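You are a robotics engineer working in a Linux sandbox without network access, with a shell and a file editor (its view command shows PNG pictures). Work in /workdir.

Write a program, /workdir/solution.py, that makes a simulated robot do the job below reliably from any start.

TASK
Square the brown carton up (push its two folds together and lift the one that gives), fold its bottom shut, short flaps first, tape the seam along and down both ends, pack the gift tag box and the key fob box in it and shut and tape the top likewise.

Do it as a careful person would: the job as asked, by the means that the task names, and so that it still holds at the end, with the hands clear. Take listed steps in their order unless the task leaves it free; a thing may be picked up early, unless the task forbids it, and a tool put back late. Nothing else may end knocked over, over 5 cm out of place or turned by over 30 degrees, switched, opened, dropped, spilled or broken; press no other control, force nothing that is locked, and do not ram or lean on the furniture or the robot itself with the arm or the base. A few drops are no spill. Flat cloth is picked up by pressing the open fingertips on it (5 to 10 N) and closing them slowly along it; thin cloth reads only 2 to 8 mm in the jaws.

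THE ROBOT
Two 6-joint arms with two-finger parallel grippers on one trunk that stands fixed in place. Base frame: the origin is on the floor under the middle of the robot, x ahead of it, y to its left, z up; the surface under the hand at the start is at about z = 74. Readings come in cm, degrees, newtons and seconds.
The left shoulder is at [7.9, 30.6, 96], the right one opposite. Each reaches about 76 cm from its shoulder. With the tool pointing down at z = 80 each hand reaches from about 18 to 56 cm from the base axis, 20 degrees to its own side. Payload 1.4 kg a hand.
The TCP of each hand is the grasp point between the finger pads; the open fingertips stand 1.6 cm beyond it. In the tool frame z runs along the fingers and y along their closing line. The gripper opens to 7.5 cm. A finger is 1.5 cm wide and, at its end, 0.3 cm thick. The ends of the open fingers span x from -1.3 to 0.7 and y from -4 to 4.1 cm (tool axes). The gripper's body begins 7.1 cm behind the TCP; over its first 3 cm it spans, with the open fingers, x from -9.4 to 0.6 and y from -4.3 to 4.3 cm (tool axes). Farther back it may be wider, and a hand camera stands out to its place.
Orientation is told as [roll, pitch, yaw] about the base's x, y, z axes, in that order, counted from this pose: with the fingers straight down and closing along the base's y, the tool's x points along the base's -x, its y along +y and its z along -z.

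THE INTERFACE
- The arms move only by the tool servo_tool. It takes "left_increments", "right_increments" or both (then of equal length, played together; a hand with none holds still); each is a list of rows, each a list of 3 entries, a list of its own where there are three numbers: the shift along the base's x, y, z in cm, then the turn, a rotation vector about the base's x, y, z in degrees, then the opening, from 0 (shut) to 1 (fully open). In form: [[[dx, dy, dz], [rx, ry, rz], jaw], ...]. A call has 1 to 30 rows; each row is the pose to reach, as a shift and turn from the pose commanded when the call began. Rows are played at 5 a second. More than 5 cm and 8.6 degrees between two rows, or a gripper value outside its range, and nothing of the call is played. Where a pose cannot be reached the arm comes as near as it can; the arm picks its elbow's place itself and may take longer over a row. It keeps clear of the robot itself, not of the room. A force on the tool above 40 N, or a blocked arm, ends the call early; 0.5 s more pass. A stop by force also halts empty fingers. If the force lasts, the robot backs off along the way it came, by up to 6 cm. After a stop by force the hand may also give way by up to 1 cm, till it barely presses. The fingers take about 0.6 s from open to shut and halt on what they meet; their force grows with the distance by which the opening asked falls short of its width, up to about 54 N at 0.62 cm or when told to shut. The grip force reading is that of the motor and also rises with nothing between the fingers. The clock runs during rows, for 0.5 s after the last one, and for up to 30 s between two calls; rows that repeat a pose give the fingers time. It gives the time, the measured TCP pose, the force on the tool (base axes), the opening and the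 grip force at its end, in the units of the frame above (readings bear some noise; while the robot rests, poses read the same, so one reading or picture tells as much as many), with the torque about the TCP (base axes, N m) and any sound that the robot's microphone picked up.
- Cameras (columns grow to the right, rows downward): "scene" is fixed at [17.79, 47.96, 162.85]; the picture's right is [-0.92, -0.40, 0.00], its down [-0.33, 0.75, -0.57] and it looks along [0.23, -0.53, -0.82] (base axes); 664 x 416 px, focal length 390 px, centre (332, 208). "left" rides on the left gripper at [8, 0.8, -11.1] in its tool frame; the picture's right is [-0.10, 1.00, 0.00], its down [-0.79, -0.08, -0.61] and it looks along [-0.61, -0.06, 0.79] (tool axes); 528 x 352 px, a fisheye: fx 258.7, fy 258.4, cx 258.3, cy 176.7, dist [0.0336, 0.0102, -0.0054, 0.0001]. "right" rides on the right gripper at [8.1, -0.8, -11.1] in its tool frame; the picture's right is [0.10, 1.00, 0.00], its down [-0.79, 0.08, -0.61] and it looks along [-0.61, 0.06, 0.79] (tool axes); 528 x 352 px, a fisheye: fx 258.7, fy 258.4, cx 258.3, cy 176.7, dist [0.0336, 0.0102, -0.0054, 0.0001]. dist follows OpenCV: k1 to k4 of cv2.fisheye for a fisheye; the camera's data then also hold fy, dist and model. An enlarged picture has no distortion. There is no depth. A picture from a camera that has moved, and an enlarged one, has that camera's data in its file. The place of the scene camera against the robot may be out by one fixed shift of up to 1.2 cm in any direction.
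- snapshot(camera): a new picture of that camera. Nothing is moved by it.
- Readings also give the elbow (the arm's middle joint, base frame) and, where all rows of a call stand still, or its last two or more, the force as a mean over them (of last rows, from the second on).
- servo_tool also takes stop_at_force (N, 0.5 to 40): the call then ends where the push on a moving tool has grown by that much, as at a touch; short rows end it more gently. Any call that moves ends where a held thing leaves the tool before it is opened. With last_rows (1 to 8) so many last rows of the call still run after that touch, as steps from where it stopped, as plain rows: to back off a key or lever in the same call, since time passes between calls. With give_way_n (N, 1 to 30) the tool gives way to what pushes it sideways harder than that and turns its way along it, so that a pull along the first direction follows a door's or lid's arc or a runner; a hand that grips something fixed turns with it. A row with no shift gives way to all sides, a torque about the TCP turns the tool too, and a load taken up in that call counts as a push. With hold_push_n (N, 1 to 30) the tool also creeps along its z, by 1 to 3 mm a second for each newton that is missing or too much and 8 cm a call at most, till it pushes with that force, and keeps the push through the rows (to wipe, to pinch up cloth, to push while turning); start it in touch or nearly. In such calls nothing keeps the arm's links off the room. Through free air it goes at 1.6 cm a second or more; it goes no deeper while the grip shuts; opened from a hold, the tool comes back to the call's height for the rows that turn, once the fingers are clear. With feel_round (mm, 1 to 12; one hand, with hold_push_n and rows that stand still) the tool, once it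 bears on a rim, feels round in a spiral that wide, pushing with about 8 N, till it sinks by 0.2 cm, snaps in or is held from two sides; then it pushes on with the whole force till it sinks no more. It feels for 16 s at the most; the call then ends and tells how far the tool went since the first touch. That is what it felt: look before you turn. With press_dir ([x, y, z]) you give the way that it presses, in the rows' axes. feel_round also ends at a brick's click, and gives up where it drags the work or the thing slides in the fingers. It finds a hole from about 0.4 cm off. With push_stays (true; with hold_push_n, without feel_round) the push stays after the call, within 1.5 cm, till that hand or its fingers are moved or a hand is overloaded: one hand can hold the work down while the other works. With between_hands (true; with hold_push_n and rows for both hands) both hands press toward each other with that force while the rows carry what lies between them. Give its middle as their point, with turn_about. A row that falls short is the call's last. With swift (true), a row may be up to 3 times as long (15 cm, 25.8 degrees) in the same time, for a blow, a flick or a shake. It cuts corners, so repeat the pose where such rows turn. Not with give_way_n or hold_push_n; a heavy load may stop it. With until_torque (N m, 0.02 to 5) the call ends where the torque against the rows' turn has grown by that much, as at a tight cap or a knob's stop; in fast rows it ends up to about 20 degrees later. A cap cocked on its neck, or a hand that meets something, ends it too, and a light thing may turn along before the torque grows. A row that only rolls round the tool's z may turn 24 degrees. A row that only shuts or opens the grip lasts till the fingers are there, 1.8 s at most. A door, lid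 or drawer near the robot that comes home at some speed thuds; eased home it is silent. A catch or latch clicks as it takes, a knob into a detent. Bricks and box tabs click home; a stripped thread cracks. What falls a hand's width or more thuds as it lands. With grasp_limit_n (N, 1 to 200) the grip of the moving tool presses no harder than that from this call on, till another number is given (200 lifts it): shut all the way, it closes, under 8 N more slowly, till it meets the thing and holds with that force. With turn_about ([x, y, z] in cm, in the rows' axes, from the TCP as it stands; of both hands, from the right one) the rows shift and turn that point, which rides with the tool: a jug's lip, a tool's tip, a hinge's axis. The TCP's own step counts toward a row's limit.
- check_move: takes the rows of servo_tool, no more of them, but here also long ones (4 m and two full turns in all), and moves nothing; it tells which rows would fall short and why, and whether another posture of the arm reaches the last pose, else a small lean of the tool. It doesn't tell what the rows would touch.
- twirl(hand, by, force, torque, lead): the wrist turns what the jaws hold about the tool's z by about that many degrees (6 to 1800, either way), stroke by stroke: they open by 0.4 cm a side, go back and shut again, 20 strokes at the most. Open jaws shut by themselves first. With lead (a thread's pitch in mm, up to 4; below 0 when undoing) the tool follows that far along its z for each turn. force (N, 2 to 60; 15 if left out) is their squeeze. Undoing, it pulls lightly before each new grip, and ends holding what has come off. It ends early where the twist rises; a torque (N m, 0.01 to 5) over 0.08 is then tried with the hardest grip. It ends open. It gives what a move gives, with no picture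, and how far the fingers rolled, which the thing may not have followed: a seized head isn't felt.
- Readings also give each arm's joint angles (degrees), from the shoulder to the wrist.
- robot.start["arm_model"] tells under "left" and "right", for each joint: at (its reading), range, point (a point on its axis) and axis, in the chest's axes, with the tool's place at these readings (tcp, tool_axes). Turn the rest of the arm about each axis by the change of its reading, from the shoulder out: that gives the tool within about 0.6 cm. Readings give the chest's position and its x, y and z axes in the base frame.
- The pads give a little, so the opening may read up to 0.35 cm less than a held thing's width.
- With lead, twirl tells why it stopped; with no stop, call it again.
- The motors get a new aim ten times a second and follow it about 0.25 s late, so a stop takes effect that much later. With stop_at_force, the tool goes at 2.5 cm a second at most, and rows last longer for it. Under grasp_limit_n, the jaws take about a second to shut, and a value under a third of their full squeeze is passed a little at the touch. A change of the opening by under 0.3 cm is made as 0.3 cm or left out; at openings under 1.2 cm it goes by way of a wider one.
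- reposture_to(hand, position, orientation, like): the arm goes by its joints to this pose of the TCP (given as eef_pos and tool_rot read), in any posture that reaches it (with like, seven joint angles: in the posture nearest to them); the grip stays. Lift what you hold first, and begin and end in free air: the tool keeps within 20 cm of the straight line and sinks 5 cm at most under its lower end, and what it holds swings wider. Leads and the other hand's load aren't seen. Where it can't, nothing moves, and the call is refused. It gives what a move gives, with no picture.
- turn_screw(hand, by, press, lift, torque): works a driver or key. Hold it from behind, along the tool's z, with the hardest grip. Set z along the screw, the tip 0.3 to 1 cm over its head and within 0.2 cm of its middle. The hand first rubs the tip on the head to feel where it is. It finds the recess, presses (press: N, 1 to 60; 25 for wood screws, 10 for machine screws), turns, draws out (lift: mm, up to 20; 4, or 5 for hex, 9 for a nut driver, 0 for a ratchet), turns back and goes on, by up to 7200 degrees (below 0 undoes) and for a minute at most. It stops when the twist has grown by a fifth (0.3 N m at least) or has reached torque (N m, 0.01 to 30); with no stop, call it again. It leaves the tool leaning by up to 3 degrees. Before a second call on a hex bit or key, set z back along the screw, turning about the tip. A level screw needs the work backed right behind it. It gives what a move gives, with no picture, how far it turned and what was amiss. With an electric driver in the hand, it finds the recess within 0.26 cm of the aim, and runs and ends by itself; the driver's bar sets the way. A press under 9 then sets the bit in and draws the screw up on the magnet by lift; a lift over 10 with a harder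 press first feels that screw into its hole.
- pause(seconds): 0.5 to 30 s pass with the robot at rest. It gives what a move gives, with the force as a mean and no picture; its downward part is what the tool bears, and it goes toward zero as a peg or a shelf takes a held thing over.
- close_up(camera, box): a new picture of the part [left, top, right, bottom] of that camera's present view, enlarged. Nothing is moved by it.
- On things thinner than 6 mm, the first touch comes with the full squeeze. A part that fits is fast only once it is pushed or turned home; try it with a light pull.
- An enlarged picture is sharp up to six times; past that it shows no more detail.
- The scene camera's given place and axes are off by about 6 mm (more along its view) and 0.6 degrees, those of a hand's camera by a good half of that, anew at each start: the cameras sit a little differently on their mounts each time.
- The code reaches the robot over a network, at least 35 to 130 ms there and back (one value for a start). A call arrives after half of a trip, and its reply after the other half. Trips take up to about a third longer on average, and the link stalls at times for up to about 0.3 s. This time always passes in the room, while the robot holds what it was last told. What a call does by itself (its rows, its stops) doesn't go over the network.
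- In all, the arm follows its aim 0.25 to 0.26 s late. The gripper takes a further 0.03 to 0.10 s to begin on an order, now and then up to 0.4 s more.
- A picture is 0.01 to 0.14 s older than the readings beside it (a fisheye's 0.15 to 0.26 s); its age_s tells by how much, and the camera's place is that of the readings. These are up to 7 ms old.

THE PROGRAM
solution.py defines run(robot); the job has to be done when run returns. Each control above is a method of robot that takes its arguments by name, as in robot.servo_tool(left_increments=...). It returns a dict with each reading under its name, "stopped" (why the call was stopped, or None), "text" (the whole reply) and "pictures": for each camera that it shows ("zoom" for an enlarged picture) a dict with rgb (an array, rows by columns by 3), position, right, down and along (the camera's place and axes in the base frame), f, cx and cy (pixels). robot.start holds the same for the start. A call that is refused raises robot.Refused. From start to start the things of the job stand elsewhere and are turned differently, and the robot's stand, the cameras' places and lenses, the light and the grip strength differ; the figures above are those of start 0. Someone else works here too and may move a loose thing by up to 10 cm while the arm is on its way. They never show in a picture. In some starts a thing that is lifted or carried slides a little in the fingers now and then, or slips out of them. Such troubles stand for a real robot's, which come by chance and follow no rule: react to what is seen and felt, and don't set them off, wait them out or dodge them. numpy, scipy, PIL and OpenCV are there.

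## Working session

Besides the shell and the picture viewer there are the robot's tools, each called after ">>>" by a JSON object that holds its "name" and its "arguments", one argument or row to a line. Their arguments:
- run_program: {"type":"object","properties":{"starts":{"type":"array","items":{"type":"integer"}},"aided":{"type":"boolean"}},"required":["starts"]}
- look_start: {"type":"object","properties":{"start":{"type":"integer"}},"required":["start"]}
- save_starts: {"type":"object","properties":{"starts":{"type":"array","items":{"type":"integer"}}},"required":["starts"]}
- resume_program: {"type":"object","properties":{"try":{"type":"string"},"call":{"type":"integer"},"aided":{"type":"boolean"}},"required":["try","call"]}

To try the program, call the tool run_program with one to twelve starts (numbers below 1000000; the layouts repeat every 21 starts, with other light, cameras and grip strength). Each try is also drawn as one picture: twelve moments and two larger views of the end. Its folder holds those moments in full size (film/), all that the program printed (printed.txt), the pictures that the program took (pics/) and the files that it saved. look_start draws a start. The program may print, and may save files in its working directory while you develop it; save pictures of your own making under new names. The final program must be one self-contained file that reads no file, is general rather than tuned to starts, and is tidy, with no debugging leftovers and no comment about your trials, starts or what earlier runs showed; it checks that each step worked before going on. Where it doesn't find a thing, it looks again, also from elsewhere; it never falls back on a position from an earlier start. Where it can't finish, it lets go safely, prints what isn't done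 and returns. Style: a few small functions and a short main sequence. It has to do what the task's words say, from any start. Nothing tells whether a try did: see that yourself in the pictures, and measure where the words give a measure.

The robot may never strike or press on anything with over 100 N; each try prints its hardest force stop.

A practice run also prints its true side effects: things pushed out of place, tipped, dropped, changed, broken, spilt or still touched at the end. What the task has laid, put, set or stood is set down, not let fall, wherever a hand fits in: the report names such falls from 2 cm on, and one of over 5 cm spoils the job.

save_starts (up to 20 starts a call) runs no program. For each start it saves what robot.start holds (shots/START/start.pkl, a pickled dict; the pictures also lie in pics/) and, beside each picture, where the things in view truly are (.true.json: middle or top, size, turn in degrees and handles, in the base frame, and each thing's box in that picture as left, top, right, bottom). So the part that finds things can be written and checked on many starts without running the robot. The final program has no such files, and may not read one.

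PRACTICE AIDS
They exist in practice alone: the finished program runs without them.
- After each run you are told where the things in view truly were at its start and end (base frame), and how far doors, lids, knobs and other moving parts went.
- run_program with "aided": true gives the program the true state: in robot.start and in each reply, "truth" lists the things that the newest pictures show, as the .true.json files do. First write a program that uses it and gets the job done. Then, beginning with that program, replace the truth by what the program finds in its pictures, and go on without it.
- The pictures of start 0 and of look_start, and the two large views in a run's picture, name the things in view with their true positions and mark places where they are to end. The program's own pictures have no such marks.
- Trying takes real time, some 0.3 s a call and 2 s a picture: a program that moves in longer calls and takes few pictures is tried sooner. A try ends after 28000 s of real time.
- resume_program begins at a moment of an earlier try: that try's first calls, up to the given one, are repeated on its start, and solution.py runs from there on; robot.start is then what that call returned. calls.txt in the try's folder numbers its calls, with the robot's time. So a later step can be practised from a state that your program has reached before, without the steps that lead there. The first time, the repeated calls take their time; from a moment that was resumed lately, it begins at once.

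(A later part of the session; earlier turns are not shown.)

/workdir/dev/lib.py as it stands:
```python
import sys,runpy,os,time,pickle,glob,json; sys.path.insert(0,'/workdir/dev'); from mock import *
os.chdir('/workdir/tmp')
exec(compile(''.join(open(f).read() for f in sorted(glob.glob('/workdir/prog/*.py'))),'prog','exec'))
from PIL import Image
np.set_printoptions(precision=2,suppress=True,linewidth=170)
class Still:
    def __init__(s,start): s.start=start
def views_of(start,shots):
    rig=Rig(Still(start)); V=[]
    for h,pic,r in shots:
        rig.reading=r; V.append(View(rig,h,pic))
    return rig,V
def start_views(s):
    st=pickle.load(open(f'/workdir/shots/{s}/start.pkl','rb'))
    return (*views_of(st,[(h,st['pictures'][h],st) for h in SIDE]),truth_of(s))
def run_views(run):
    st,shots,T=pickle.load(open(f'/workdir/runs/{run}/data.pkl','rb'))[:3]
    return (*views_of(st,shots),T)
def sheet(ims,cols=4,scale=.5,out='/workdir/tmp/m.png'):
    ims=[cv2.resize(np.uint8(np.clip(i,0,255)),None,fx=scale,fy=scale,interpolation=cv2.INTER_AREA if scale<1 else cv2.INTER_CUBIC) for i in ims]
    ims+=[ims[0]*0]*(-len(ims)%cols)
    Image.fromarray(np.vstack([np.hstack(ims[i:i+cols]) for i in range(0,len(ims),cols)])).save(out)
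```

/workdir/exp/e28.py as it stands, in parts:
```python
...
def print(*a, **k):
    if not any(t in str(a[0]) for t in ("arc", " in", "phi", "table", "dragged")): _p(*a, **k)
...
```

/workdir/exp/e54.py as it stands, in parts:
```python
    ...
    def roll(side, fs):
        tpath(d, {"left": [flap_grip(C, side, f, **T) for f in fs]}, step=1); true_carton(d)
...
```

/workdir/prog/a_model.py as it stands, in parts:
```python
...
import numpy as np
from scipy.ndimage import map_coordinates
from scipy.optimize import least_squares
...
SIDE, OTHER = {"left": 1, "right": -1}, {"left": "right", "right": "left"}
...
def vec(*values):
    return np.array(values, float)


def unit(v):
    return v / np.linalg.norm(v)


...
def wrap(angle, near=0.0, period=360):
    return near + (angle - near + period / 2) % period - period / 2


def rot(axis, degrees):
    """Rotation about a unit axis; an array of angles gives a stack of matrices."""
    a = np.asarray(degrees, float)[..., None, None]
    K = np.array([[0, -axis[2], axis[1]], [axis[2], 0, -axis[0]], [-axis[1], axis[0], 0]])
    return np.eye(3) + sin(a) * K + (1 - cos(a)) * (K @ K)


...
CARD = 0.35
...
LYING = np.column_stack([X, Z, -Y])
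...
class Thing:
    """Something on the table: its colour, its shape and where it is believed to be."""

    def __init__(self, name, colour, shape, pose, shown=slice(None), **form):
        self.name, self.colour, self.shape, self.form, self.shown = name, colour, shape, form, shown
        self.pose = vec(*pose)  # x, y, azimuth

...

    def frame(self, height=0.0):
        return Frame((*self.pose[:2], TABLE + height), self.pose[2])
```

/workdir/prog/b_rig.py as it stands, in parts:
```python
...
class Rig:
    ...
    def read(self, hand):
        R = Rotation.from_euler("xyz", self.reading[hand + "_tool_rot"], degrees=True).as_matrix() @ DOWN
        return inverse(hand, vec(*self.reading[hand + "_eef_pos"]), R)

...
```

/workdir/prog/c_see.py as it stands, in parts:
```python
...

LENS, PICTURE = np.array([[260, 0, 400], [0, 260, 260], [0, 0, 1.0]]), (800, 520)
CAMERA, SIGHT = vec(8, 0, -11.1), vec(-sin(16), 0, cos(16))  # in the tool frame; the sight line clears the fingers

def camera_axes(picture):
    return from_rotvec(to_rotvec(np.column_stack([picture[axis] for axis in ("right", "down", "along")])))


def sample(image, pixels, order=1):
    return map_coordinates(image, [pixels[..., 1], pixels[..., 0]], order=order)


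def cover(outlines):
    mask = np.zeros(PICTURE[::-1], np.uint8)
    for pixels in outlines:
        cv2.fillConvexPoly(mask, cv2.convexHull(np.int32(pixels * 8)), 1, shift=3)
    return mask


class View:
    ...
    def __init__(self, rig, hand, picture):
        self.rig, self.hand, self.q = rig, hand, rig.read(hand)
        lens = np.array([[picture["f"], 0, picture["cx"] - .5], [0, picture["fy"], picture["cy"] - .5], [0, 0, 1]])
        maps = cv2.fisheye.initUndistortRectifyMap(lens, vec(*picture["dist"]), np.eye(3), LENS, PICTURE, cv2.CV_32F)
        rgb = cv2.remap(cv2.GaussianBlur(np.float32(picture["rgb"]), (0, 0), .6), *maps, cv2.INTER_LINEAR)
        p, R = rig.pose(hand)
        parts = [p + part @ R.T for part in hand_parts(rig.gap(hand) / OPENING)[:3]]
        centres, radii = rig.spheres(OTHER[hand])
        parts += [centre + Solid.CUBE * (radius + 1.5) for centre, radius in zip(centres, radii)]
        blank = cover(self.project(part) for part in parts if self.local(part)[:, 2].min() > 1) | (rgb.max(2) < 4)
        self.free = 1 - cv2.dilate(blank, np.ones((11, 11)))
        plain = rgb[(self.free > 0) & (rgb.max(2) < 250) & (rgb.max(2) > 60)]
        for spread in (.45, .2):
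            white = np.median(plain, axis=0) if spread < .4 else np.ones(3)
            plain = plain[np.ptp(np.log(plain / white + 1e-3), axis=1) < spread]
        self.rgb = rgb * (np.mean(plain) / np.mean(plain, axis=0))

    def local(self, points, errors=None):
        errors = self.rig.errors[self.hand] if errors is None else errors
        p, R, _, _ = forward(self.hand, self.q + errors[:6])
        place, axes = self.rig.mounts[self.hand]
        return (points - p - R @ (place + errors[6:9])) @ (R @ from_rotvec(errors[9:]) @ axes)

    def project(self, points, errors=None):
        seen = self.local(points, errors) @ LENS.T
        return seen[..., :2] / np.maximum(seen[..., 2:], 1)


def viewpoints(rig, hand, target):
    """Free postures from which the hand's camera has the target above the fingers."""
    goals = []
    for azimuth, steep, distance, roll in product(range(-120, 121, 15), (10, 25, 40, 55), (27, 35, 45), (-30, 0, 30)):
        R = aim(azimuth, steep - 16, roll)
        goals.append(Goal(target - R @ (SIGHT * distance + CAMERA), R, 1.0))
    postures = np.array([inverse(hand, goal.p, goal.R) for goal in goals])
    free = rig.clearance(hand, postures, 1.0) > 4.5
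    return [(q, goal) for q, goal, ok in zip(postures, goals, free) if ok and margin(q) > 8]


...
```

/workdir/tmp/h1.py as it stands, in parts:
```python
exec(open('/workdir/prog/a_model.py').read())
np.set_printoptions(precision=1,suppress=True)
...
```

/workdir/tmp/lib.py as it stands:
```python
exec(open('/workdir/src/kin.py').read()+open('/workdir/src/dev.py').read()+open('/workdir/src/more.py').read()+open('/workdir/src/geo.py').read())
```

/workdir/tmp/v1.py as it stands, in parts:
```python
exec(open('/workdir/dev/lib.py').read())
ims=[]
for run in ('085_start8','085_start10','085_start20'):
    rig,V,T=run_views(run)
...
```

View /workdir/tmp/m.png

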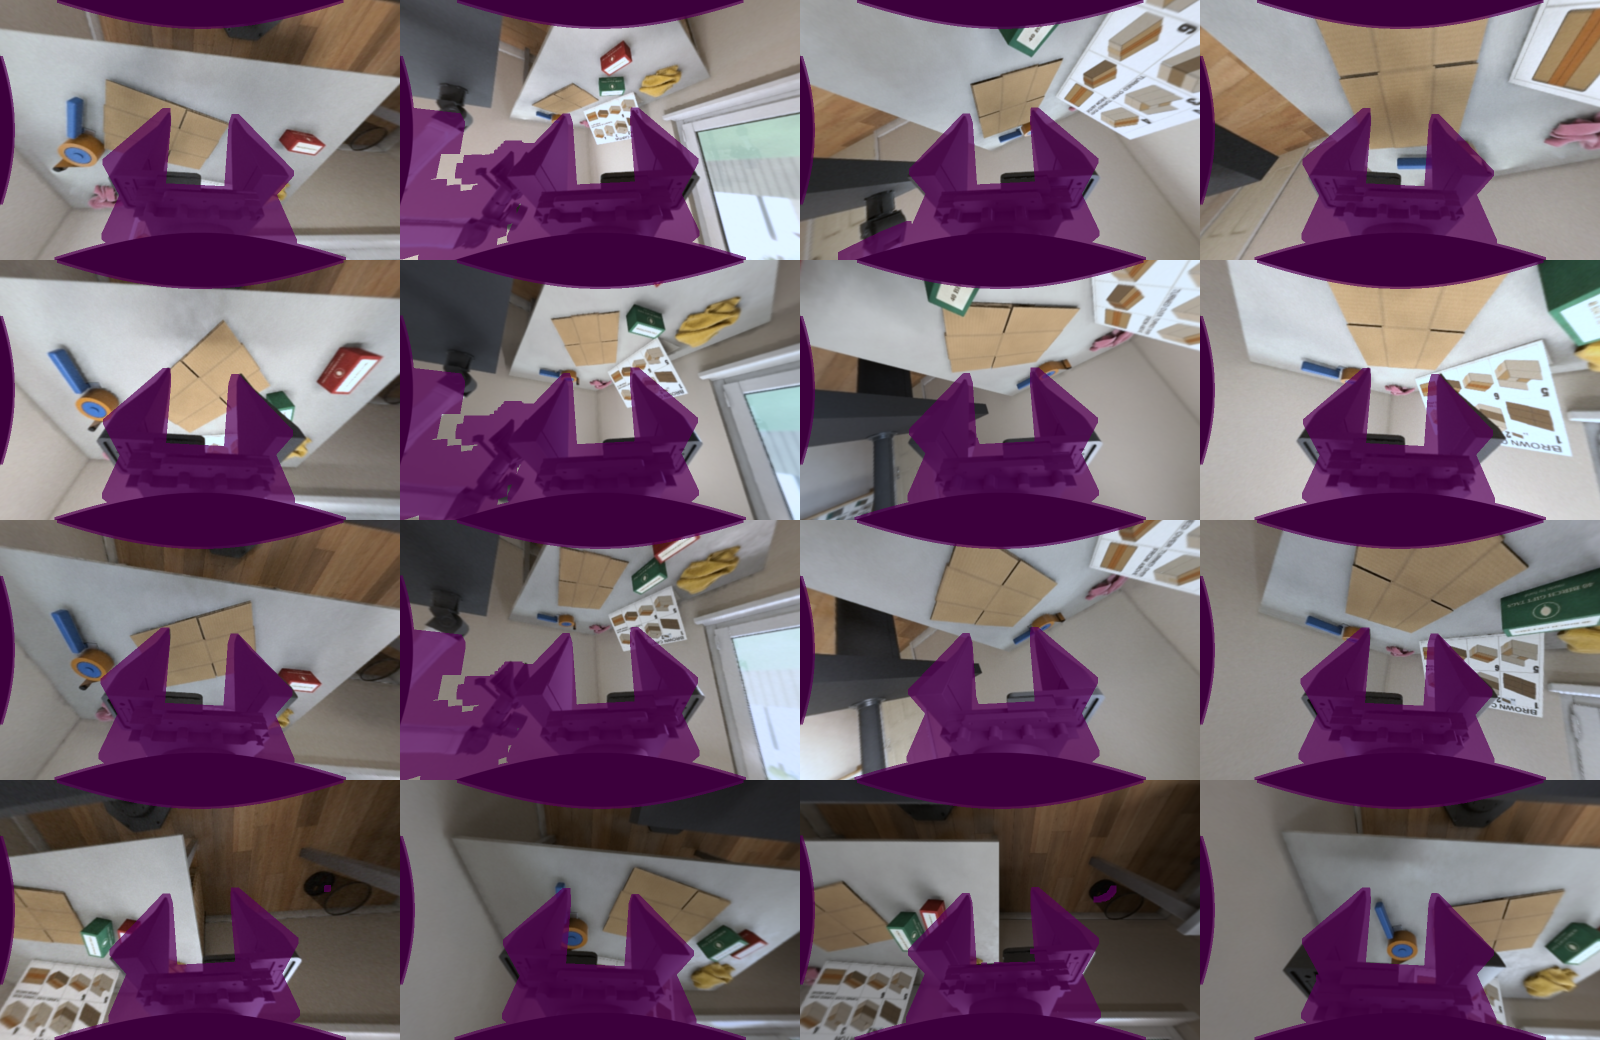

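```bash
cd /workdir && python3 - <<'E'
s=open('/workdir/prog/c_see.py').read()
s=s.replace("(800, 520)","(800, 360)").replace("OPENING)[:3]]","OPENING)[:2]]")
a=s.index("        plain = rgb[(self.free"); b=s.index("    def local(")
s=s[:a]+'''        plain = np.log(rgb[(self.free > 0) & (rgb.max(2) < 250) & (rgb.min(2) > 50)][::9])
        cast = np.zeros(3)
        for spread in (.5, .25, .15):
            cast = np.mean(plain[np.ptp(plain - cast, axis=1) < spread], axis=0)
        self.rgb = np.float32(rgb * np.exp(cast.mean() - cast))

'''+s[b:]
open('/workdir/prog/c_see.py','w').write(s)
E
cat > tmp/v2.py <<'E'
exec(open('/workdir/dev/lib.py').read())
ims=[];H=np.zeros((100,360)); 
def cls(v):
    h,s,b=cv2.split(cv2.cvtColor(v.rgb/255,cv2.COLOR_RGB2HSV))
    m=(v.free>0)&(b>.1); global H
    H+=np.histogram2d(s[m]*100,h[m],bins=(100,360),range=((0,100),(0,360)))[0]
    out=v.rgb*.35
    for c,(hue,w,lo,hi) in {(255,160,0):(32,11,.28,.68),(0,255,0):(145,35,.25,1),(255,0,0):(355,17,.5,1),(0,90,255):(213,15,.35,1)}.items():
        out[(abs(wrap(h-hue))<w)&(s>lo)&(s<=hi)&(v.free>0)]=c
    return out
for run in ('085_start8','085_start10','085_start20'):
    rig,V,T=run_views(run)
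    O=[cls(v) for v in V]; ims+=[O[i] for i in (1,2,5,11)]
for s in range(20):
    rig,V,T=start_views(s); O=[cls(v) for v in V]
    if s%2 and s<16: ims+=O
sheet(ims)
sheet([np.repeat(np.log1p(H)[...,None]*22,3,2)],1,4,'/workdir/tmp/m2.png')
E
time python3 tmp/v2.py
```

```text
real	0m15.339s
user	0m13.369s
sys	0m0.452s
```

View /workdir/tmp/m.png

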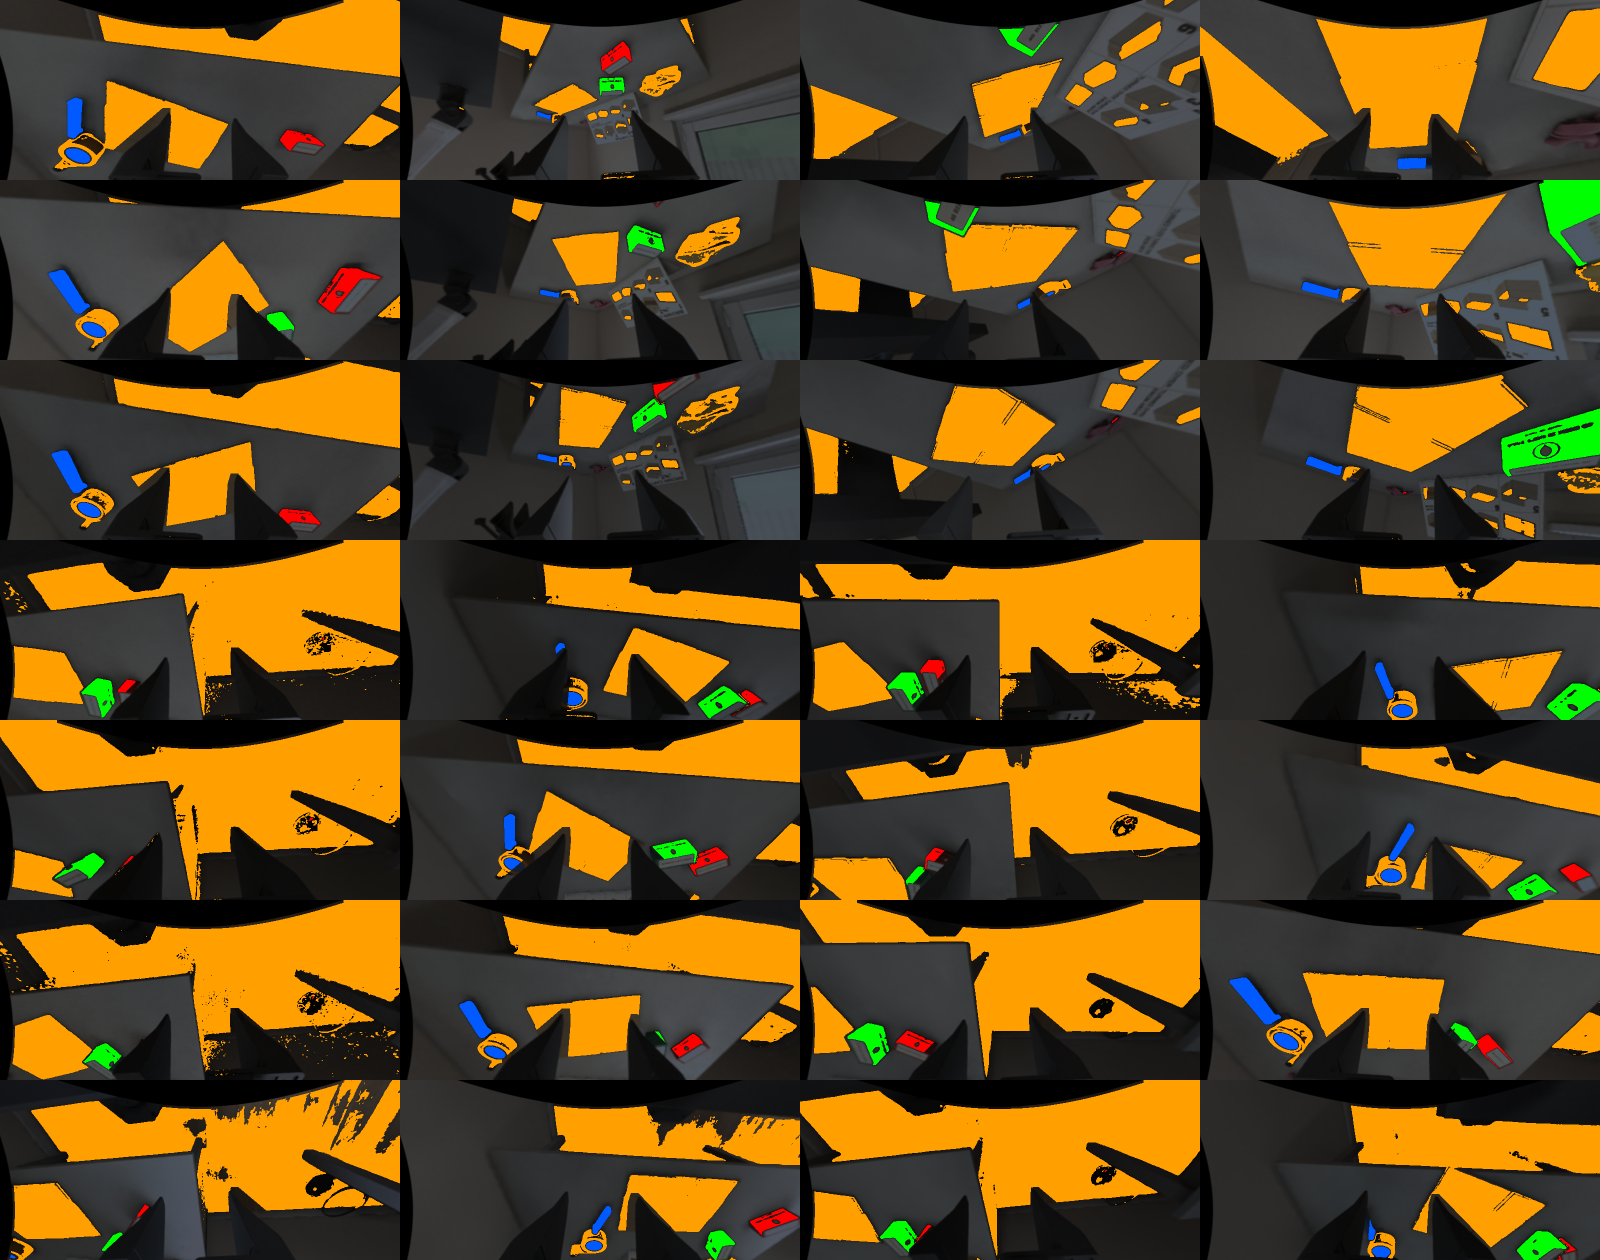

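View /workdir/tmp/m2.png

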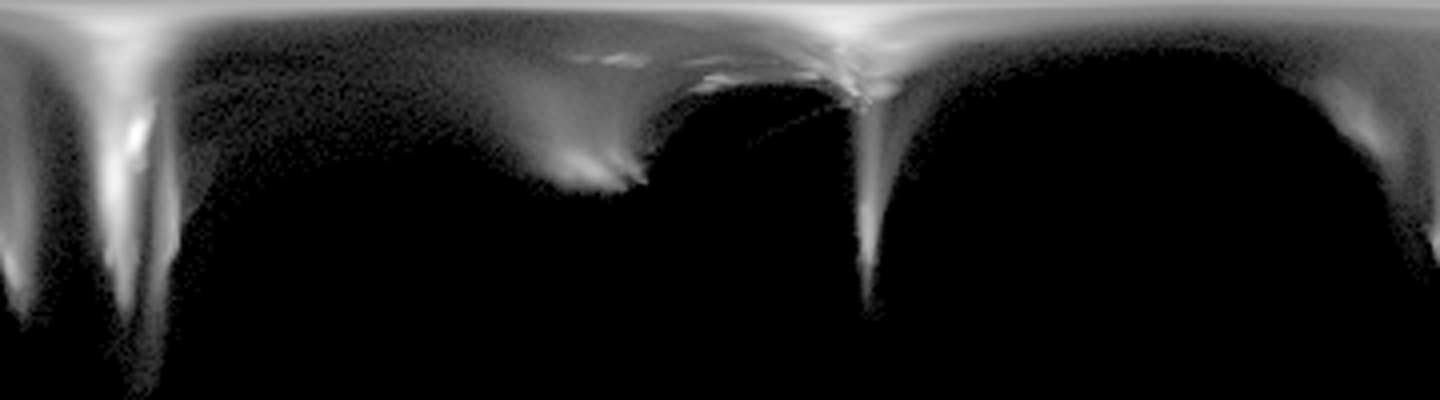

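```bash
cd /workdir && python3 - <<'E'
s=open('/workdir/prog/c_see.py').read()
s=s.replace('''

def camera_axes''','''
COLOURS = {"brown": (31, 10, .25), "green": (145, 35, .22), "red": (1, 14, .45), "blue": (215, 12, .38)}  # hue, span, depth
ERROR_SIZES = np.repeat([2, .3, .4], [6, 3, 3])
Edges = namedtuple("Edges", "view weights pixels normals sought")


def camera_axes''',1)
s=s.replace('''        self.rgb = np.float32(rgb * np.exp(cast.mean() - cast))
''','''        self.rgb = np.float32(rgb * np.exp(cast.mean() - cast))
        hue, depth, _ = cv2.split(cv2.cvtColor(self.rgb, cv2.COLOR_RGB2HSV))
        self.masks = {colour: (np.abs(wrap(hue - middle)) < span) & (depth > least)
                      for colour, (middle, span, least) in COLOURS.items()}

    def evidence(self, colour):
        """1 where the picture has the colour or a label within it, -1 where it hasn't, 0 where it is blanked."""
        mask = self.masks[colour]
        return ((mask if colour == "brown" else binary_fill_holes(mask)) * 2.0 - 1) * self.free
''')
s=s.replace('''

def viewpoints''','''

def corners_of(solids):
    return np.vstack([solid.corners() for solid in solids])


def outline(view, solids):
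    """Points along the silhouette, as weights of the corners, with their pixels and outward normals."""
    shapes = [view.project(solid.corners()) for solid in solids]
    corners, weights, normals, first = np.vstack(shapes), [], [], 0
    picks = np.eye(len(corners))
    for shape in shapes:
        hull = first + cv2.convexHull(np.float32(shape), returnPoints=False)[:, 0]
        for a, b in zip(hull, np.roll(hull, -1)):
            along = corners[b] - corners[a]
            count = min(int(np.linalg.norm(along) / 5 + .5), 30)
            for share in (np.arange(count) + .5) / max(count, 1):
                weights.append(picks[a] * (1 - share) + picks[b] * share)
                normals.append(unit(along)[::-1] * vec(1, -1))
        first += len(shape)
    weights, normals = np.reshape(weights, (-1, len(corners))), np.reshape(normals, (-1, 2))
    pixels, body = view.project(weights @ corners_of(solids)), cover(shapes)
    shown = sample(view.free, pixels, 0) * sample(body, pixels - 3 * normals, 0) > sample(body, pixels + 3 * normals, 0)
    return weights[shown], pixels[shown], normals[shown]


def match(view, colour, solids, window):
    """Where the picture has the colour's edge, within a window across the silhouette."""
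    weights, pixels, normals = outline(view, solids)
    steps = np.arange(-window, window + .1, .25)

    def across(image, shift, order=1):
        return sample(image, pixels[:, None] + normals[:, None] * (steps + shift)[:, None], order)
    evidence = view.evidence(colour)
    contrast = np.linalg.norm([across(plane, -.8) - across(plane, .8) for plane in cv2.split(view.rgb)], axis=0)
    contrast *= (across(evidence, -2.5, 0) > 0) & (across(evidence, 2.5, 0) < 0)
    found = contrast.max(1) > 6
    pixels = pixels + normals * steps[contrast.argmax(1), None]
    return Edges(view, weights[found], pixels[found], normals[found], len(pixels))


def misfit(edges, corners, errors=None):
    return ((edges.view.project(edges.weights @ corners, errors) - edges.pixels) * edges.normals).sum(1)


def rough_poses(thing, views, spans):
    """The likeliest poses on a grid about the believed one: those where most of the thing has its colour."""
    solids = thing.solids((0, 0, 0))[thing.shown]
    inner = np.vstack([s.centre + (s.corners() - s.centre) * share for s in solids for share in (.8, .4)])
    inner = inner[np.random.default_rng(0).permutation(len(inner))[:48]]
    grid = [np.arange(-(span // step), span // step + 1) * step for span, step in zip(spans, (1.2, 1.2, 7))]
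    offsets = np.array(list(product(*grid)))
    poses = thing.pose + offsets
    points = inner @ rot(Z, -poses[:, 2]) + (poses * vec(1, 1, 0))[:, None]
    score = sum(sample(view.evidence(thing.colour), view.project(points), 0).sum(1) for view in views)
    score -= np.linalg.norm(offsets / spans, axis=1)
    for _ in range(4):
        best = poses[score.argmax()]
        yield best
        score[np.linalg.norm((poses - best) / vec(4, 4, 25), axis=1) < 1] = -np.inf


def refine(thing, views, pose, loose):
    """Fits the pose and the loose angles of the form to the edges; also gives how many edges fit and their share."""
    x = start = np.r_[pose, [thing.form[name] for name in loose]]
    sizes = np.r_[3, 3, 10, np.full(len(loose), 15)]

    def solids(x):
        return thing.solids(x[:3], **dict(zip(loose, x[3:])))[thing.shown]

    def residuals(x):
        corners = corners_of(solids(x))
        return np.concatenate([misfit(e, corners) for e in edges] + [(x - start) / sizes])
    for window in (16, 8, 4, 3):
        edges = [match(view, thing.colour, solids(x), window) for view in views]
        x = least_squares(residuals, x, loss="cauchy", f_scale=window / 4, x_scale=sizes, max_nfev=6).x
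    good = (np.abs(residuals(x)[:-len(x)]) < 2).sum()
    return good, good / max(sum(e.sought for e in edges), 1), x


def recognise(thing, views, spans=(11, 11, 35), loose=()):
    """Updates the thing from the pictures, and tells whether it was found in them."""
    fits = []
    for pose in rough_poses(thing, views, spans):
        fits.append(refine(thing, views, pose, loose))
        if fits[-1][1] > .75:
            break
    good, share, x = max(fits, key=lambda fit: fit[0] * fit[1])
    thing.quality = (int(good), round(float(share), 2))
    if good < 15 or share < .5:
        return False
    thing.pose = x[:3]
    thing.form.update(zip(loose, x[3:]))
    return True


def calibrate(rig, carton, views):
    """Fits both arms' joint zeros and camera mounts, and the flat carton's pose, to many pictures of it."""
    def solids(pose):
        return carton.solids(pose)[carton.shown]

    def residuals(x):
        corners, errors = corners_of(solids(x[:3])), dict(zip(SIDE, x[3:].reshape(2, -1)))
        return np.concatenate([misfit(e, corners, errors[e.view.hand]) * .4 for e in edges] + [x[3:] / sizes[3:]])
    sizes = np.r_[1, 1, 2, ERROR_SIZES, ERROR_SIZES]
    poses = [next(rough_poses(carton, [view], (8, 8, 14))) for view in views]
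    for window in (20, 16, 8, 4, 3):
        edges = [match(view, carton.colour, solids(pose), window) for view, pose in zip(views, poses)]
        x = least_squares(residuals, np.concatenate([carton.pose, *rig.errors.values()]), loss="soft_l1",
                          f_scale=window / 10, x_scale=sizes, max_nfev=8).x
        carton.pose, rig.errors = x[:3], dict(zip(SIDE, x[3:].reshape(2, -1)))
        poses = [carton.pose] * len(views)
    r = np.abs(residuals(x)[:-24]) / .4
    return (r < 1.5).sum() / max(sum(e.sought for e in edges), 1), np.percentile(r, [50, 90])


def viewpoints''',1)
open('/workdir/prog/c_see.py','w').write(s)
s=open('/workdir/prog/a_model.py').read()
s=s.replace("from scipy.ndimage import map_coordinates","from scipy.ndimage import binary_fill_holes, map_coordinates")
open('/workdir/prog/a_model.py','w').write(s)
E
cat >> dev/lib.py <<'E'
def draw(v,things,w=4):
    im=np.ascontiguousarray(cv2.resize(np.uint8(np.clip(v.rgb,0,255)),None,fx=2,fy=2,interpolation=cv2.INTER_CUBIC))
    for t in things:
        S=t.solids()[t.shown]
        for p in outline(v,S)[1]: cv2.circle(im,tuple(np.int32((p*2+.5)*8)),10,(255,0,255),-1,shift=3)
        for p in match(v,t.colour,S,w).pixels: cv2.circle(im,tuple(np.int32((p*2+.5)*8)),8,(0,255,255),-1,shift=3)
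    return im
def flat(pose): return Thing('carton','brown',carton_solids,pose,stance=LYING,shear=2)
def true_flat(T):
    c=T['brown carton']; return vec(*(vec(*c['centre'])+rot(Z,c['yaw'])@X*7.5)[:2],c['yaw'])
E
cat > tmp/v3.py <<'E'
exec(open('/workdir/dev/lib.py').read())
ims=[]
for run in ('085_start8','085_start10','085_start20'):
    rig,V,T=run_views(run)
    c=flat((48,-22,-85)); t0=time.time()
    print(run,recognise(c,V[:2],(12,24,42)),c.quality,c.pose,true_flat(T),time.time()-t0)
    print(calibrate(rig,c,V[4:]),c.pose-true_flat(T),time.time()-t0); print(rig.errors)
    for n,col,size in (('gift tag box','green',(5.2,12.5,7.5)),('key fob box','red',(5,11,6))):
        b=Thing(n,col,box_solids,(50,10,0),size=size); t0=time.time()
        print(recognise(b,V[2:4],(20,25,90)),b.quality,wrap(b.pose-vec(*T[n]['centre'][:2],T[n]['yaw']),0,180),time.time()-t0)
        print(recognise(b,V[9:11]),b.quality,wrap(b.pose-vec(*T[n]['centre'][:2],T[n]['yaw']),0,180),time.time()-t0)
    ims+=[draw(V[i],[c,b]) for i in (4,10,12)]
sheet(ims[:6],2,.6)
E
time python3 tmp/v3.py
```

```text
085_start8 True (169, 0.64) [  55.54  -42.46 -109.19] [  53.71  -40.97 -107.  ] 0.8781709671020508
(np.float64(0.6759628154050464), array([0.82, 2.5 ])) [-1.32 -0.47 -1.22] 3.9842772483825684
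{'left': array([-1.26,  0.84, -2.34,  2.81, -1.49,  1.26,  0.27,  0.39, -0.2 ,  0.04, -0.05, -0.01]), 'right': array([-1.34, -0.32,  1.01,  2.08, -1.83, -0.64,  0.65, -0.17, -0.54,  0.02,  0.11,  0.01])}
True (48, 0.67) [-1.71 -0.51 -1.41] 0.5529720783233643
True (101, 0.82) [-0.76 -0.57 -0.92] 0.6930141448974609
True (39, 0.53) [-1.32 -0.35 -1.45] 0.5670633316040039
True (121, 0.94) [-0.56 -0.24 -1.13] 0.7112207412719727
085_start10 False (127, 0.4) [ 48. -22. -85.] [ 50.7 -11.3 -45. ] 0.8948702812194824
(np.float64(0.08443633044272023), array([1.88, 3.37])) [ -1.47  -2.68 -26.16] 4.410156726837158
{'left': array([-1.33,  4.81, -4.64,  4.33, -0.13,  4.7 ,  0.87, -0.15,  0.1 , -0.32, -1.05,  0.07]), 'right': array([ 2.82,  2.72, -2.93,  3.93,  1.69,  0.94, -0.68, -1.48,  0.04,  0.12,  0.14,  0.07])}
False (29, 0.34) [-5.5 -4.9 72. ] 0.6216986179351807
False (34, 0.25) [-5.5 -4.9 72. ] 1.1215546131134033
True (20, 0.61) [-4.05 -3.9   2.63] 0.5676019191741943
False (44, 0.4) [-4.05 -3.9   2.63] 1.1034822463989258
085_start20 False (111, 0.37) [ 48. -22. -85.] [ 50.57 -12.   -65.  ] 0.8771507740020752
(np.float64(0.7849364791288567), array([0.71, 2.1 ])) [-0.43 -1.79 -2.47] 4.770287036895752
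{'left': array([-2.59,  0.24,  1.18, -4.52, -0.45, -3.08,  0.02, -0.03, -1.12,  0.15, -0.23, -0.01]), 'right': array([-2.28,  0.15,  0.73,  1.73, -0.06, -2.2 , -0.16, -0.44, -0.2 , -0.1 , -0.43,  0.01])}
True (51, 0.65) [ 0.41 -2.2  -0.02] 0.7194831371307373
True (104, 0.81) [ 0.16 -2.15 -0.25] 0.8744752407073975
True (27, 0.5) [ 1.1  -1.9  -3.22] 0.6822092533111572
True (92, 0.81) [ 0.83 -1.89 -2.3 ] 0.8910279273986816
real	0m27.953s
user	0m31.175s
sys	0m0.700s
```

View /workdir/tmp/m.png

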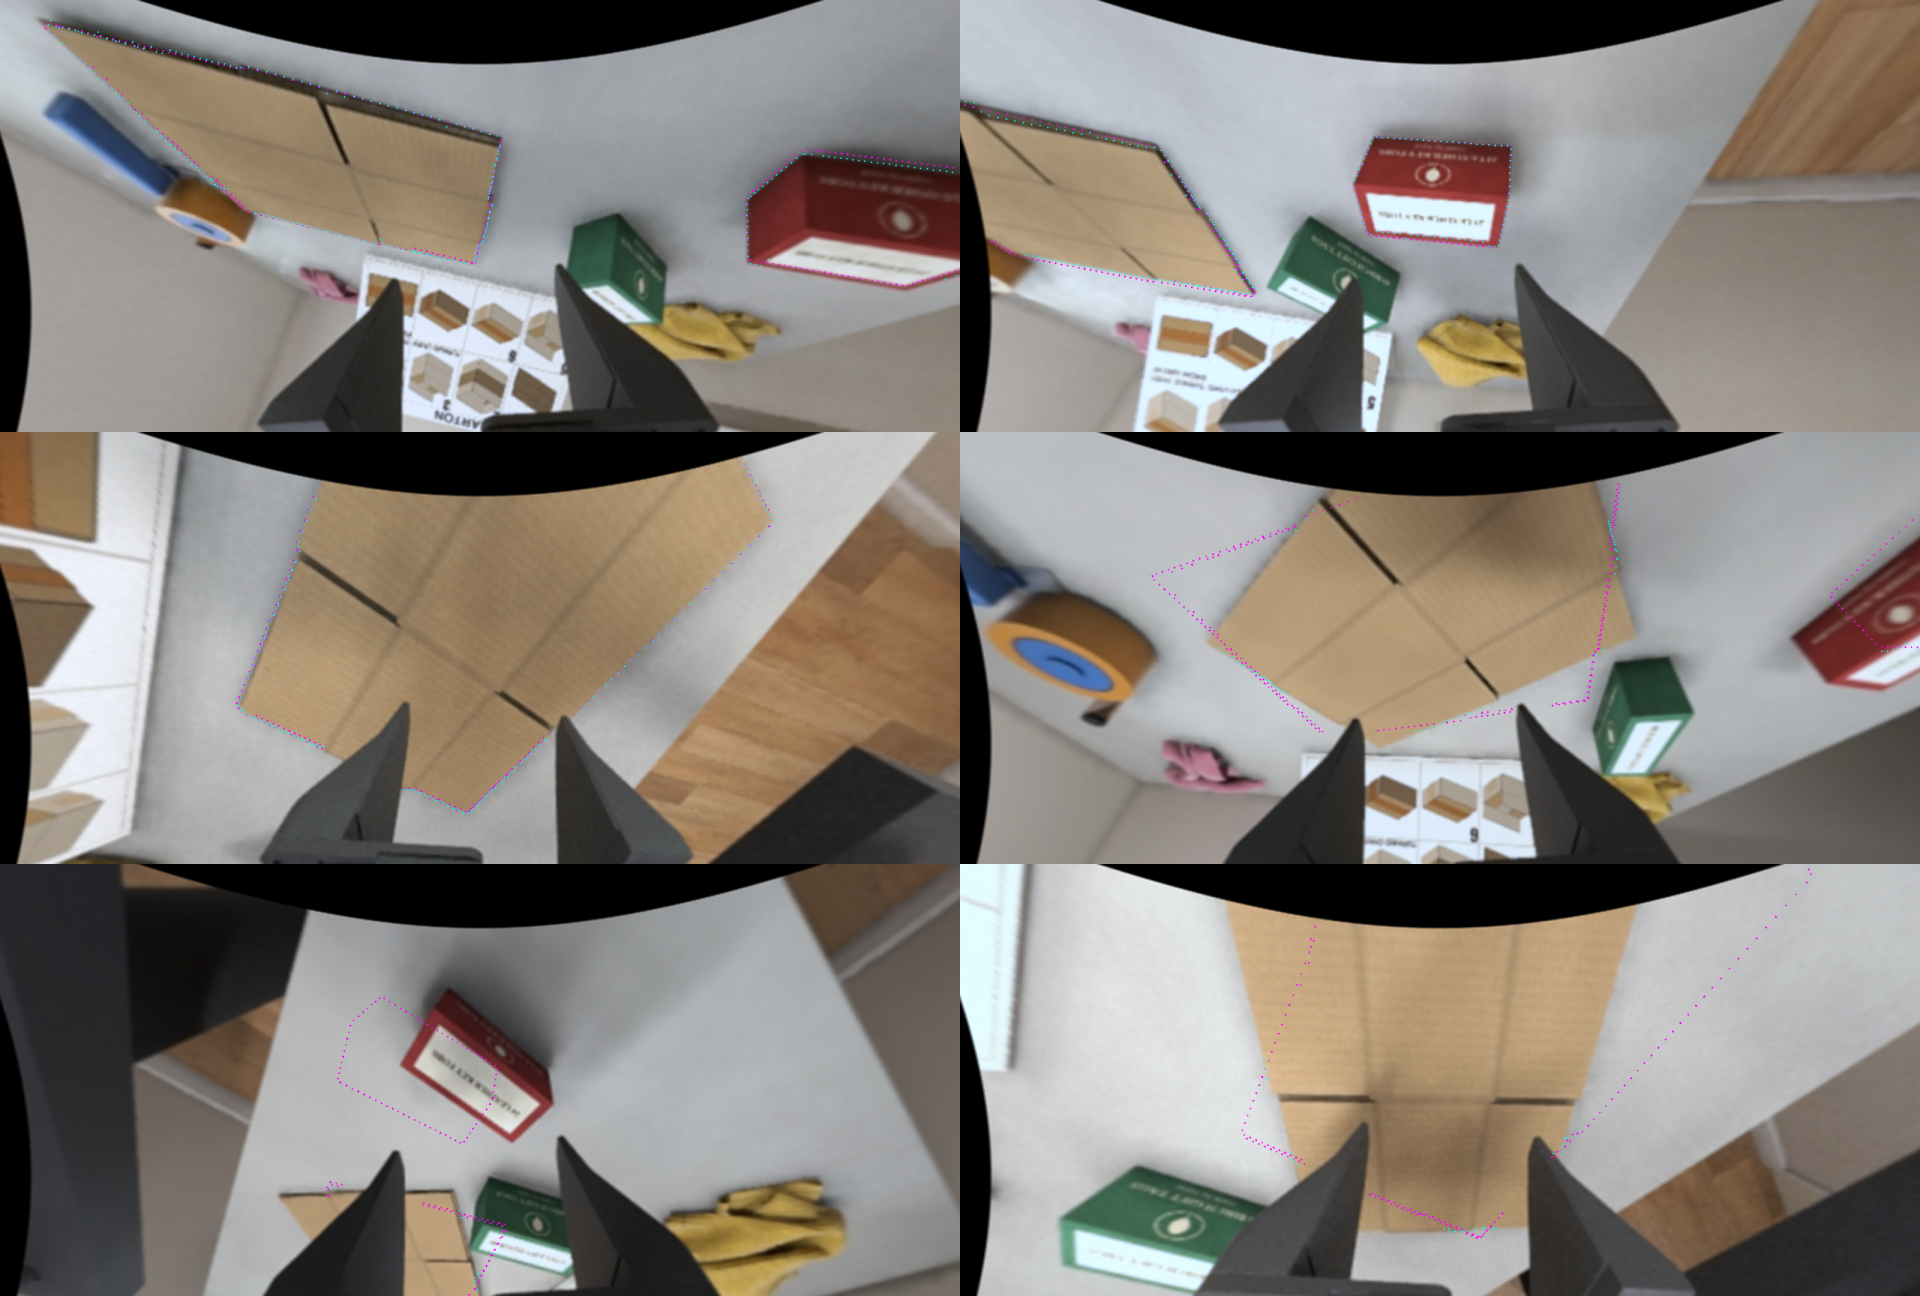

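```bash
cd /workdir && python3 - <<'E'
s=open('/workdir/prog/c_see.py').read()
a=s.index("def outline("); b=s.index("def misfit(")
s=s[:a]+'''def outline(view, solids):
    """Points along the silhouette, as weights of the corners, with their pixels and outward normals."""
    corners = corners_of(solids)
    pixels, picks = view.project(corners), np.eye(len(corners))
    hulls, weights, normals, first = [], [], [], 0
    for solid in solids:
        own = first + np.arange(len(solid.corners()))
        first += len(own)
        if solid.half[2] < CARD:  # a card's cut edges are dark: only its nearer face shows its colour
            own = min(own[::2], own[1::2], key=lambda face: np.linalg.norm(view.local(corners[face].mean(0))))
        hulls.append(own[cv2.convexHull(np.float32(pixels[own]), returnPoints=False)[:, 0]])
        for a, b in zip(hulls[-1], np.roll(hulls[-1], -1)):
            count = min(int(np.linalg.norm(pixels[b] - pixels[a]) / 5 + .5), 30)
            for share in (np.arange(count) + .5) / max(count, 1):
                weights.append(picks[a] * (1 - share) + picks[b] * share)
                normals.append(unit(pixels[b] - pixels[a])[::-1] * vec(1, -1))
    weights, normals = np.reshape(weights, (-1, len(corners))), np.reshape(normals, (-1, 2))
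    body, pixels = cover(pixels[hull] for hull in hulls), view.project(weights @ corners)
    outside = np.max([sample(body, pixels + normals * reach, 0) for reach in (3, 7)], axis=0)
    shown = sample(view.free, pixels, 0) * sample(body, pixels - 3 * normals, 0) > outside
    return weights[shown], pixels[shown], normals[shown]


def match(view, colour, solids, window):
    """Where the picture has the colour's edge, within a window across the silhouette."""
    weights, pixels, normals = outline(view, solids)
    steps = np.arange(-window, window + .1, .25)

    def across(image, shift, order=1):
        return sample(image, pixels[:, None] + normals[:, None] * (steps + shift)[:, None], order)
    tint = view.rgb @ COLOURS[colour].tint
    drop = (across(tint, -1) - across(tint, 1)) * (across(tint, 3) < .6 * across(tint, -3))
    drop *= (across(view.evidence(colour), -2.5, 0) > 0) * across(view.free, 3, 0)
    found = drop.max(1) > 2.5
    pixels = pixels + normals * steps[drop.argmax(1), None]
    return Edges(view, weights[found], pixels[found], normals[found], len(pixels))


'''+s[b:]
a=s.index("COLOURS = "); b=s.index("ERROR_SIZES =")
s=s[:a]+'''Colour = namedtuple("Colour", "hue span depth tint")
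COLOURS = {"brown": Colour(31, 10, .25, X - Z), "green": Colour(145, 35, .22, Y - X),
           "red": Colour(1, 14, .45, X - Y), "blue": Colour(215, 12, .38, Z - X)}
'''+s[b:]
a=s.index("        self.masks = "); b=s.index("    def local(")
s=s[:a]+'''        self.tint, self.evidence = {}, {}  # evidence: 1 for the colour or a label within it, -1 for not, 0 if blank
        for name, colour in COLOURS.items():
            mask = (np.abs(wrap(hue - colour.hue)) < colour.span) & (depth > colour.depth)
            self.evidence[name] = np.int8(2 * (mask if name == "brown" else binary_fill_holes(mask)) - 1) * (self.free > 0)
            self.tint[name] = self.rgb @ np.float32(colour.tint)

'''+s[b:]
s=s.replace("view.rgb @ COLOURS[colour].tint","view.tint[colour]").replace("view.evidence(colour)","view.evidence[colour]").replace("view.evidence(thing.colour)","view.evidence[thing.colour]")
s=s.replace("    r = np.abs(residuals(x)[:-24]) / .4\n","    r = np.abs(residuals(x)[:-24]) / .4\n")
open('/workdir/prog/c_see.py','w').write(s)
s=open('/workdir/prog/a_model.py').read()
s=s.replace("shown=slice(None), **form","shown=None, **form").replace('''    def frame(self, height''','''    def coloured(self, pose=None, **changes):
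        return [s for i, s in enumerate(self.solids(pose, **changes)) if self.shown is None or i in self.shown]

    def frame(self, height''')
open('/workdir/prog/a_model.py','w').write(s)
s=open('/workdir/prog/c_see.py').read()
s=s.replace("thing.solids((0, 0, 0))[thing.shown]","thing.coloured((0, 0, 0))").replace("thing.solids(x[:3], **dict(zip(loose, x[3:])))[thing.shown]","thing.coloured(x[:3], **dict(zip(loose, x[3:])))")
s=s.replace('''    def solids(pose):
        return carton.solids(pose)[carton.shown]

''','').replace("corners_of(solids(x[:3])), dict","corners_of(carton.coloured(x[:3])), dict").replace("solids(pose), window) for view, pose","carton.coloured(pose), window) for view, pose")
open('/workdir/prog/c_see.py','w').write(s)
s=open('/workdir/dev/lib.py').read()
s=s.replace("t.solids()[t.shown]","t.coloured()").replace("pose,stance=LYING","pose,(3,4,5,9,10,11),stance=LYING")
open('/workdir/dev/lib.py','w').write(s)
E
cat > tmp/v3.py <<'E'
exec(open('/workdir/dev/lib.py').read())
ims=[]
for run in ('085_start8','085_start10','085_start20'):
    rig,V,T=run_views(run)
    c=flat((48,-22,-85)); t0=time.time()
    c.pose=next(rough_poses(c,V[:4],(12,24,42))); print(run,c.pose-true_flat(T),time.time()-t0)
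    print(calibrate(rig,c,V[4:]),c.pose-true_flat(T),time.time()-t0); print(rig.errors)
    for n,col,size in (('gift tag box','green',(5.2,12.5,7.5)),('key fob box','red',(5,11,6))):
        b=Thing(n,col,box_solids,(50,10,0),size=size); t0=time.time()
        print(recognise(b,V[2:4],(20,25,90)),b.quality,wrap(b.pose-vec(*T[n]['centre'][:2],T[n]['yaw']),0,180),time.time()-t0)
        print(recognise(b,V[9:11]),b.quality,wrap(b.pose-vec(*T[n]['centre'][:2],T[n]['yaw']),0,180),time.time()-t0)
    ims+=[draw(V[i],[c,b]) for i in (4,10,12)]
sheet(ims[:6],2,.6)
print([ (s.centre,s.half) for s in flat((0,0,0)).solids()[::3]])
E
time python3 tmp/v3.py
```

```text
Traceback (most recent call last):
  File "/workdir/tmp/v3.py", line 6, in <module>
    c.pose=next(rough_poses(c,V[:4],(12,24,42))); print(run,c.pose-true_flat(T),time.time()-t0)
           ~~~~^^^^^^^^^^^^^^^^^^^^^^^^^^^^^^^^^
  File "prog", line 554, in rough_poses
numpy._core._exceptions._UFuncOutputCastingError: Cannot cast ufunc 'subtract' output from dtype('float64') to dtype('int64') with casting rule 'same_kind'

real	0m3.850s
user	0m3.062s
sys	0m0.340s
```

```bash
cd /workdir && sed -i 's/    score -= np.linalg.norm(offsets/    score = score - np.linalg.norm(offsets/' prog/c_see.py && time python3 tmp/v3.py
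```

```text
085_start8 [ 1.49 -2.63  1.  ] 0.1941070556640625
(np.float64(0.741851368970013), array([0.75, 2.39])) [-1.39  0.47 -0.54] 2.9682250022888184
{'left': array([-0.92,  1.01, -3.79,  4.85, -1.7 ,  1.37,  0.09,  0.44, -0.16,  0.19, -0.1 , -0.01]), 'right': array([ 0.09, -0.39,  0.45,  3.02, -1.5 , -0.03,  0.51, -0.1 , -0.31,  0.26,  0.12,  0.02])}
True (48, 0.66) [-2.33  0.15 -2.66] 0.3859436511993408
True (98, 0.82) [-0.32 -0.27 -0.3 ] 0.4532473087310791
True (45, 0.62) [-1.96  0.1  -0.91] 0.29126524925231934
True (105, 0.84) [-0.17  0.23 -0.98] 0.3562202453613281
085_start10 [ 0.9  0.1 -5. ] 0.16762542724609375
(np.float64(0.7226534932956952), array([0.6, 2.5])) [-1.53  0.65 -0.11] 3.06199312210083
{'left': array([ 0.05,  0.81,  1.38,  2.77, -0.93,  1.95,  0.26,  0.18, -0.33, -0.68, -0.19, -0.01]), 'right': array([ 0.59,  0.36, -0.41,  2.65, -0.08,  3.55, -0.04, -0.28,  0.46,  0.22, -1.08,  0.07])}
True (52, 0.65) [-1.04  0.62 -0.47] 0.33904457092285156
True (67, 0.51) [-1.94  0.55  0.03] 0.6090295314788818
True (24, 0.69) [-1.3   1.06 -4.93] 0.3152761459350586
True (87, 0.82) [-1.82  0.64 -0.59] 0.3879377841949463
085_start20 [1.03 0.8  1.  ] 0.18368124961853027
(np.float64(0.813443072702332), array([0.5 , 2.28])) [-0.73 -1.31 -2.11] 2.7497925758361816
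{'left': array([-2.57, -0.09,  1.45, -4.09, -0.59, -3.28, -0.07, -0.1 , -1.23, -0.08, -0.19,  0.  ]), 'right': array([-1.43,  0.34, -0.1 ,  2.65, -0.02, -1.85, -0.29, -0.48, -0.05,  0.02, -0.3 ,  0.01])}
True (45, 0.57) [-0.09 -1.73 -1.72] 0.31244802474975586
True (96, 0.76) [-0.05 -2.12  0.63] 0.5377569198608398
True (29, 0.54) [ 0.3  -1.38 -4.  ] 0.29728078842163086
True (111, 0.98) [ 0.54 -1.91 -2.36] 0.364931583404541
[(array([-7.5 ,  0.  , 74.17]), array([11.  ,  5.05,  0.17])), (array([ 7.5 ,  0.  , 75.05]), array([11.  ,  5.05,  0.17])), (array([11.01,  0.  , 74.44]), array([7.5 , 4.7 , 0.17])), (array([-11.01,   0.  ,  74.79]), array([7.5 , 4.7 , 0.17]))]
real	0m21.176s
user	0m24.828s
sys	0m0.623s
```

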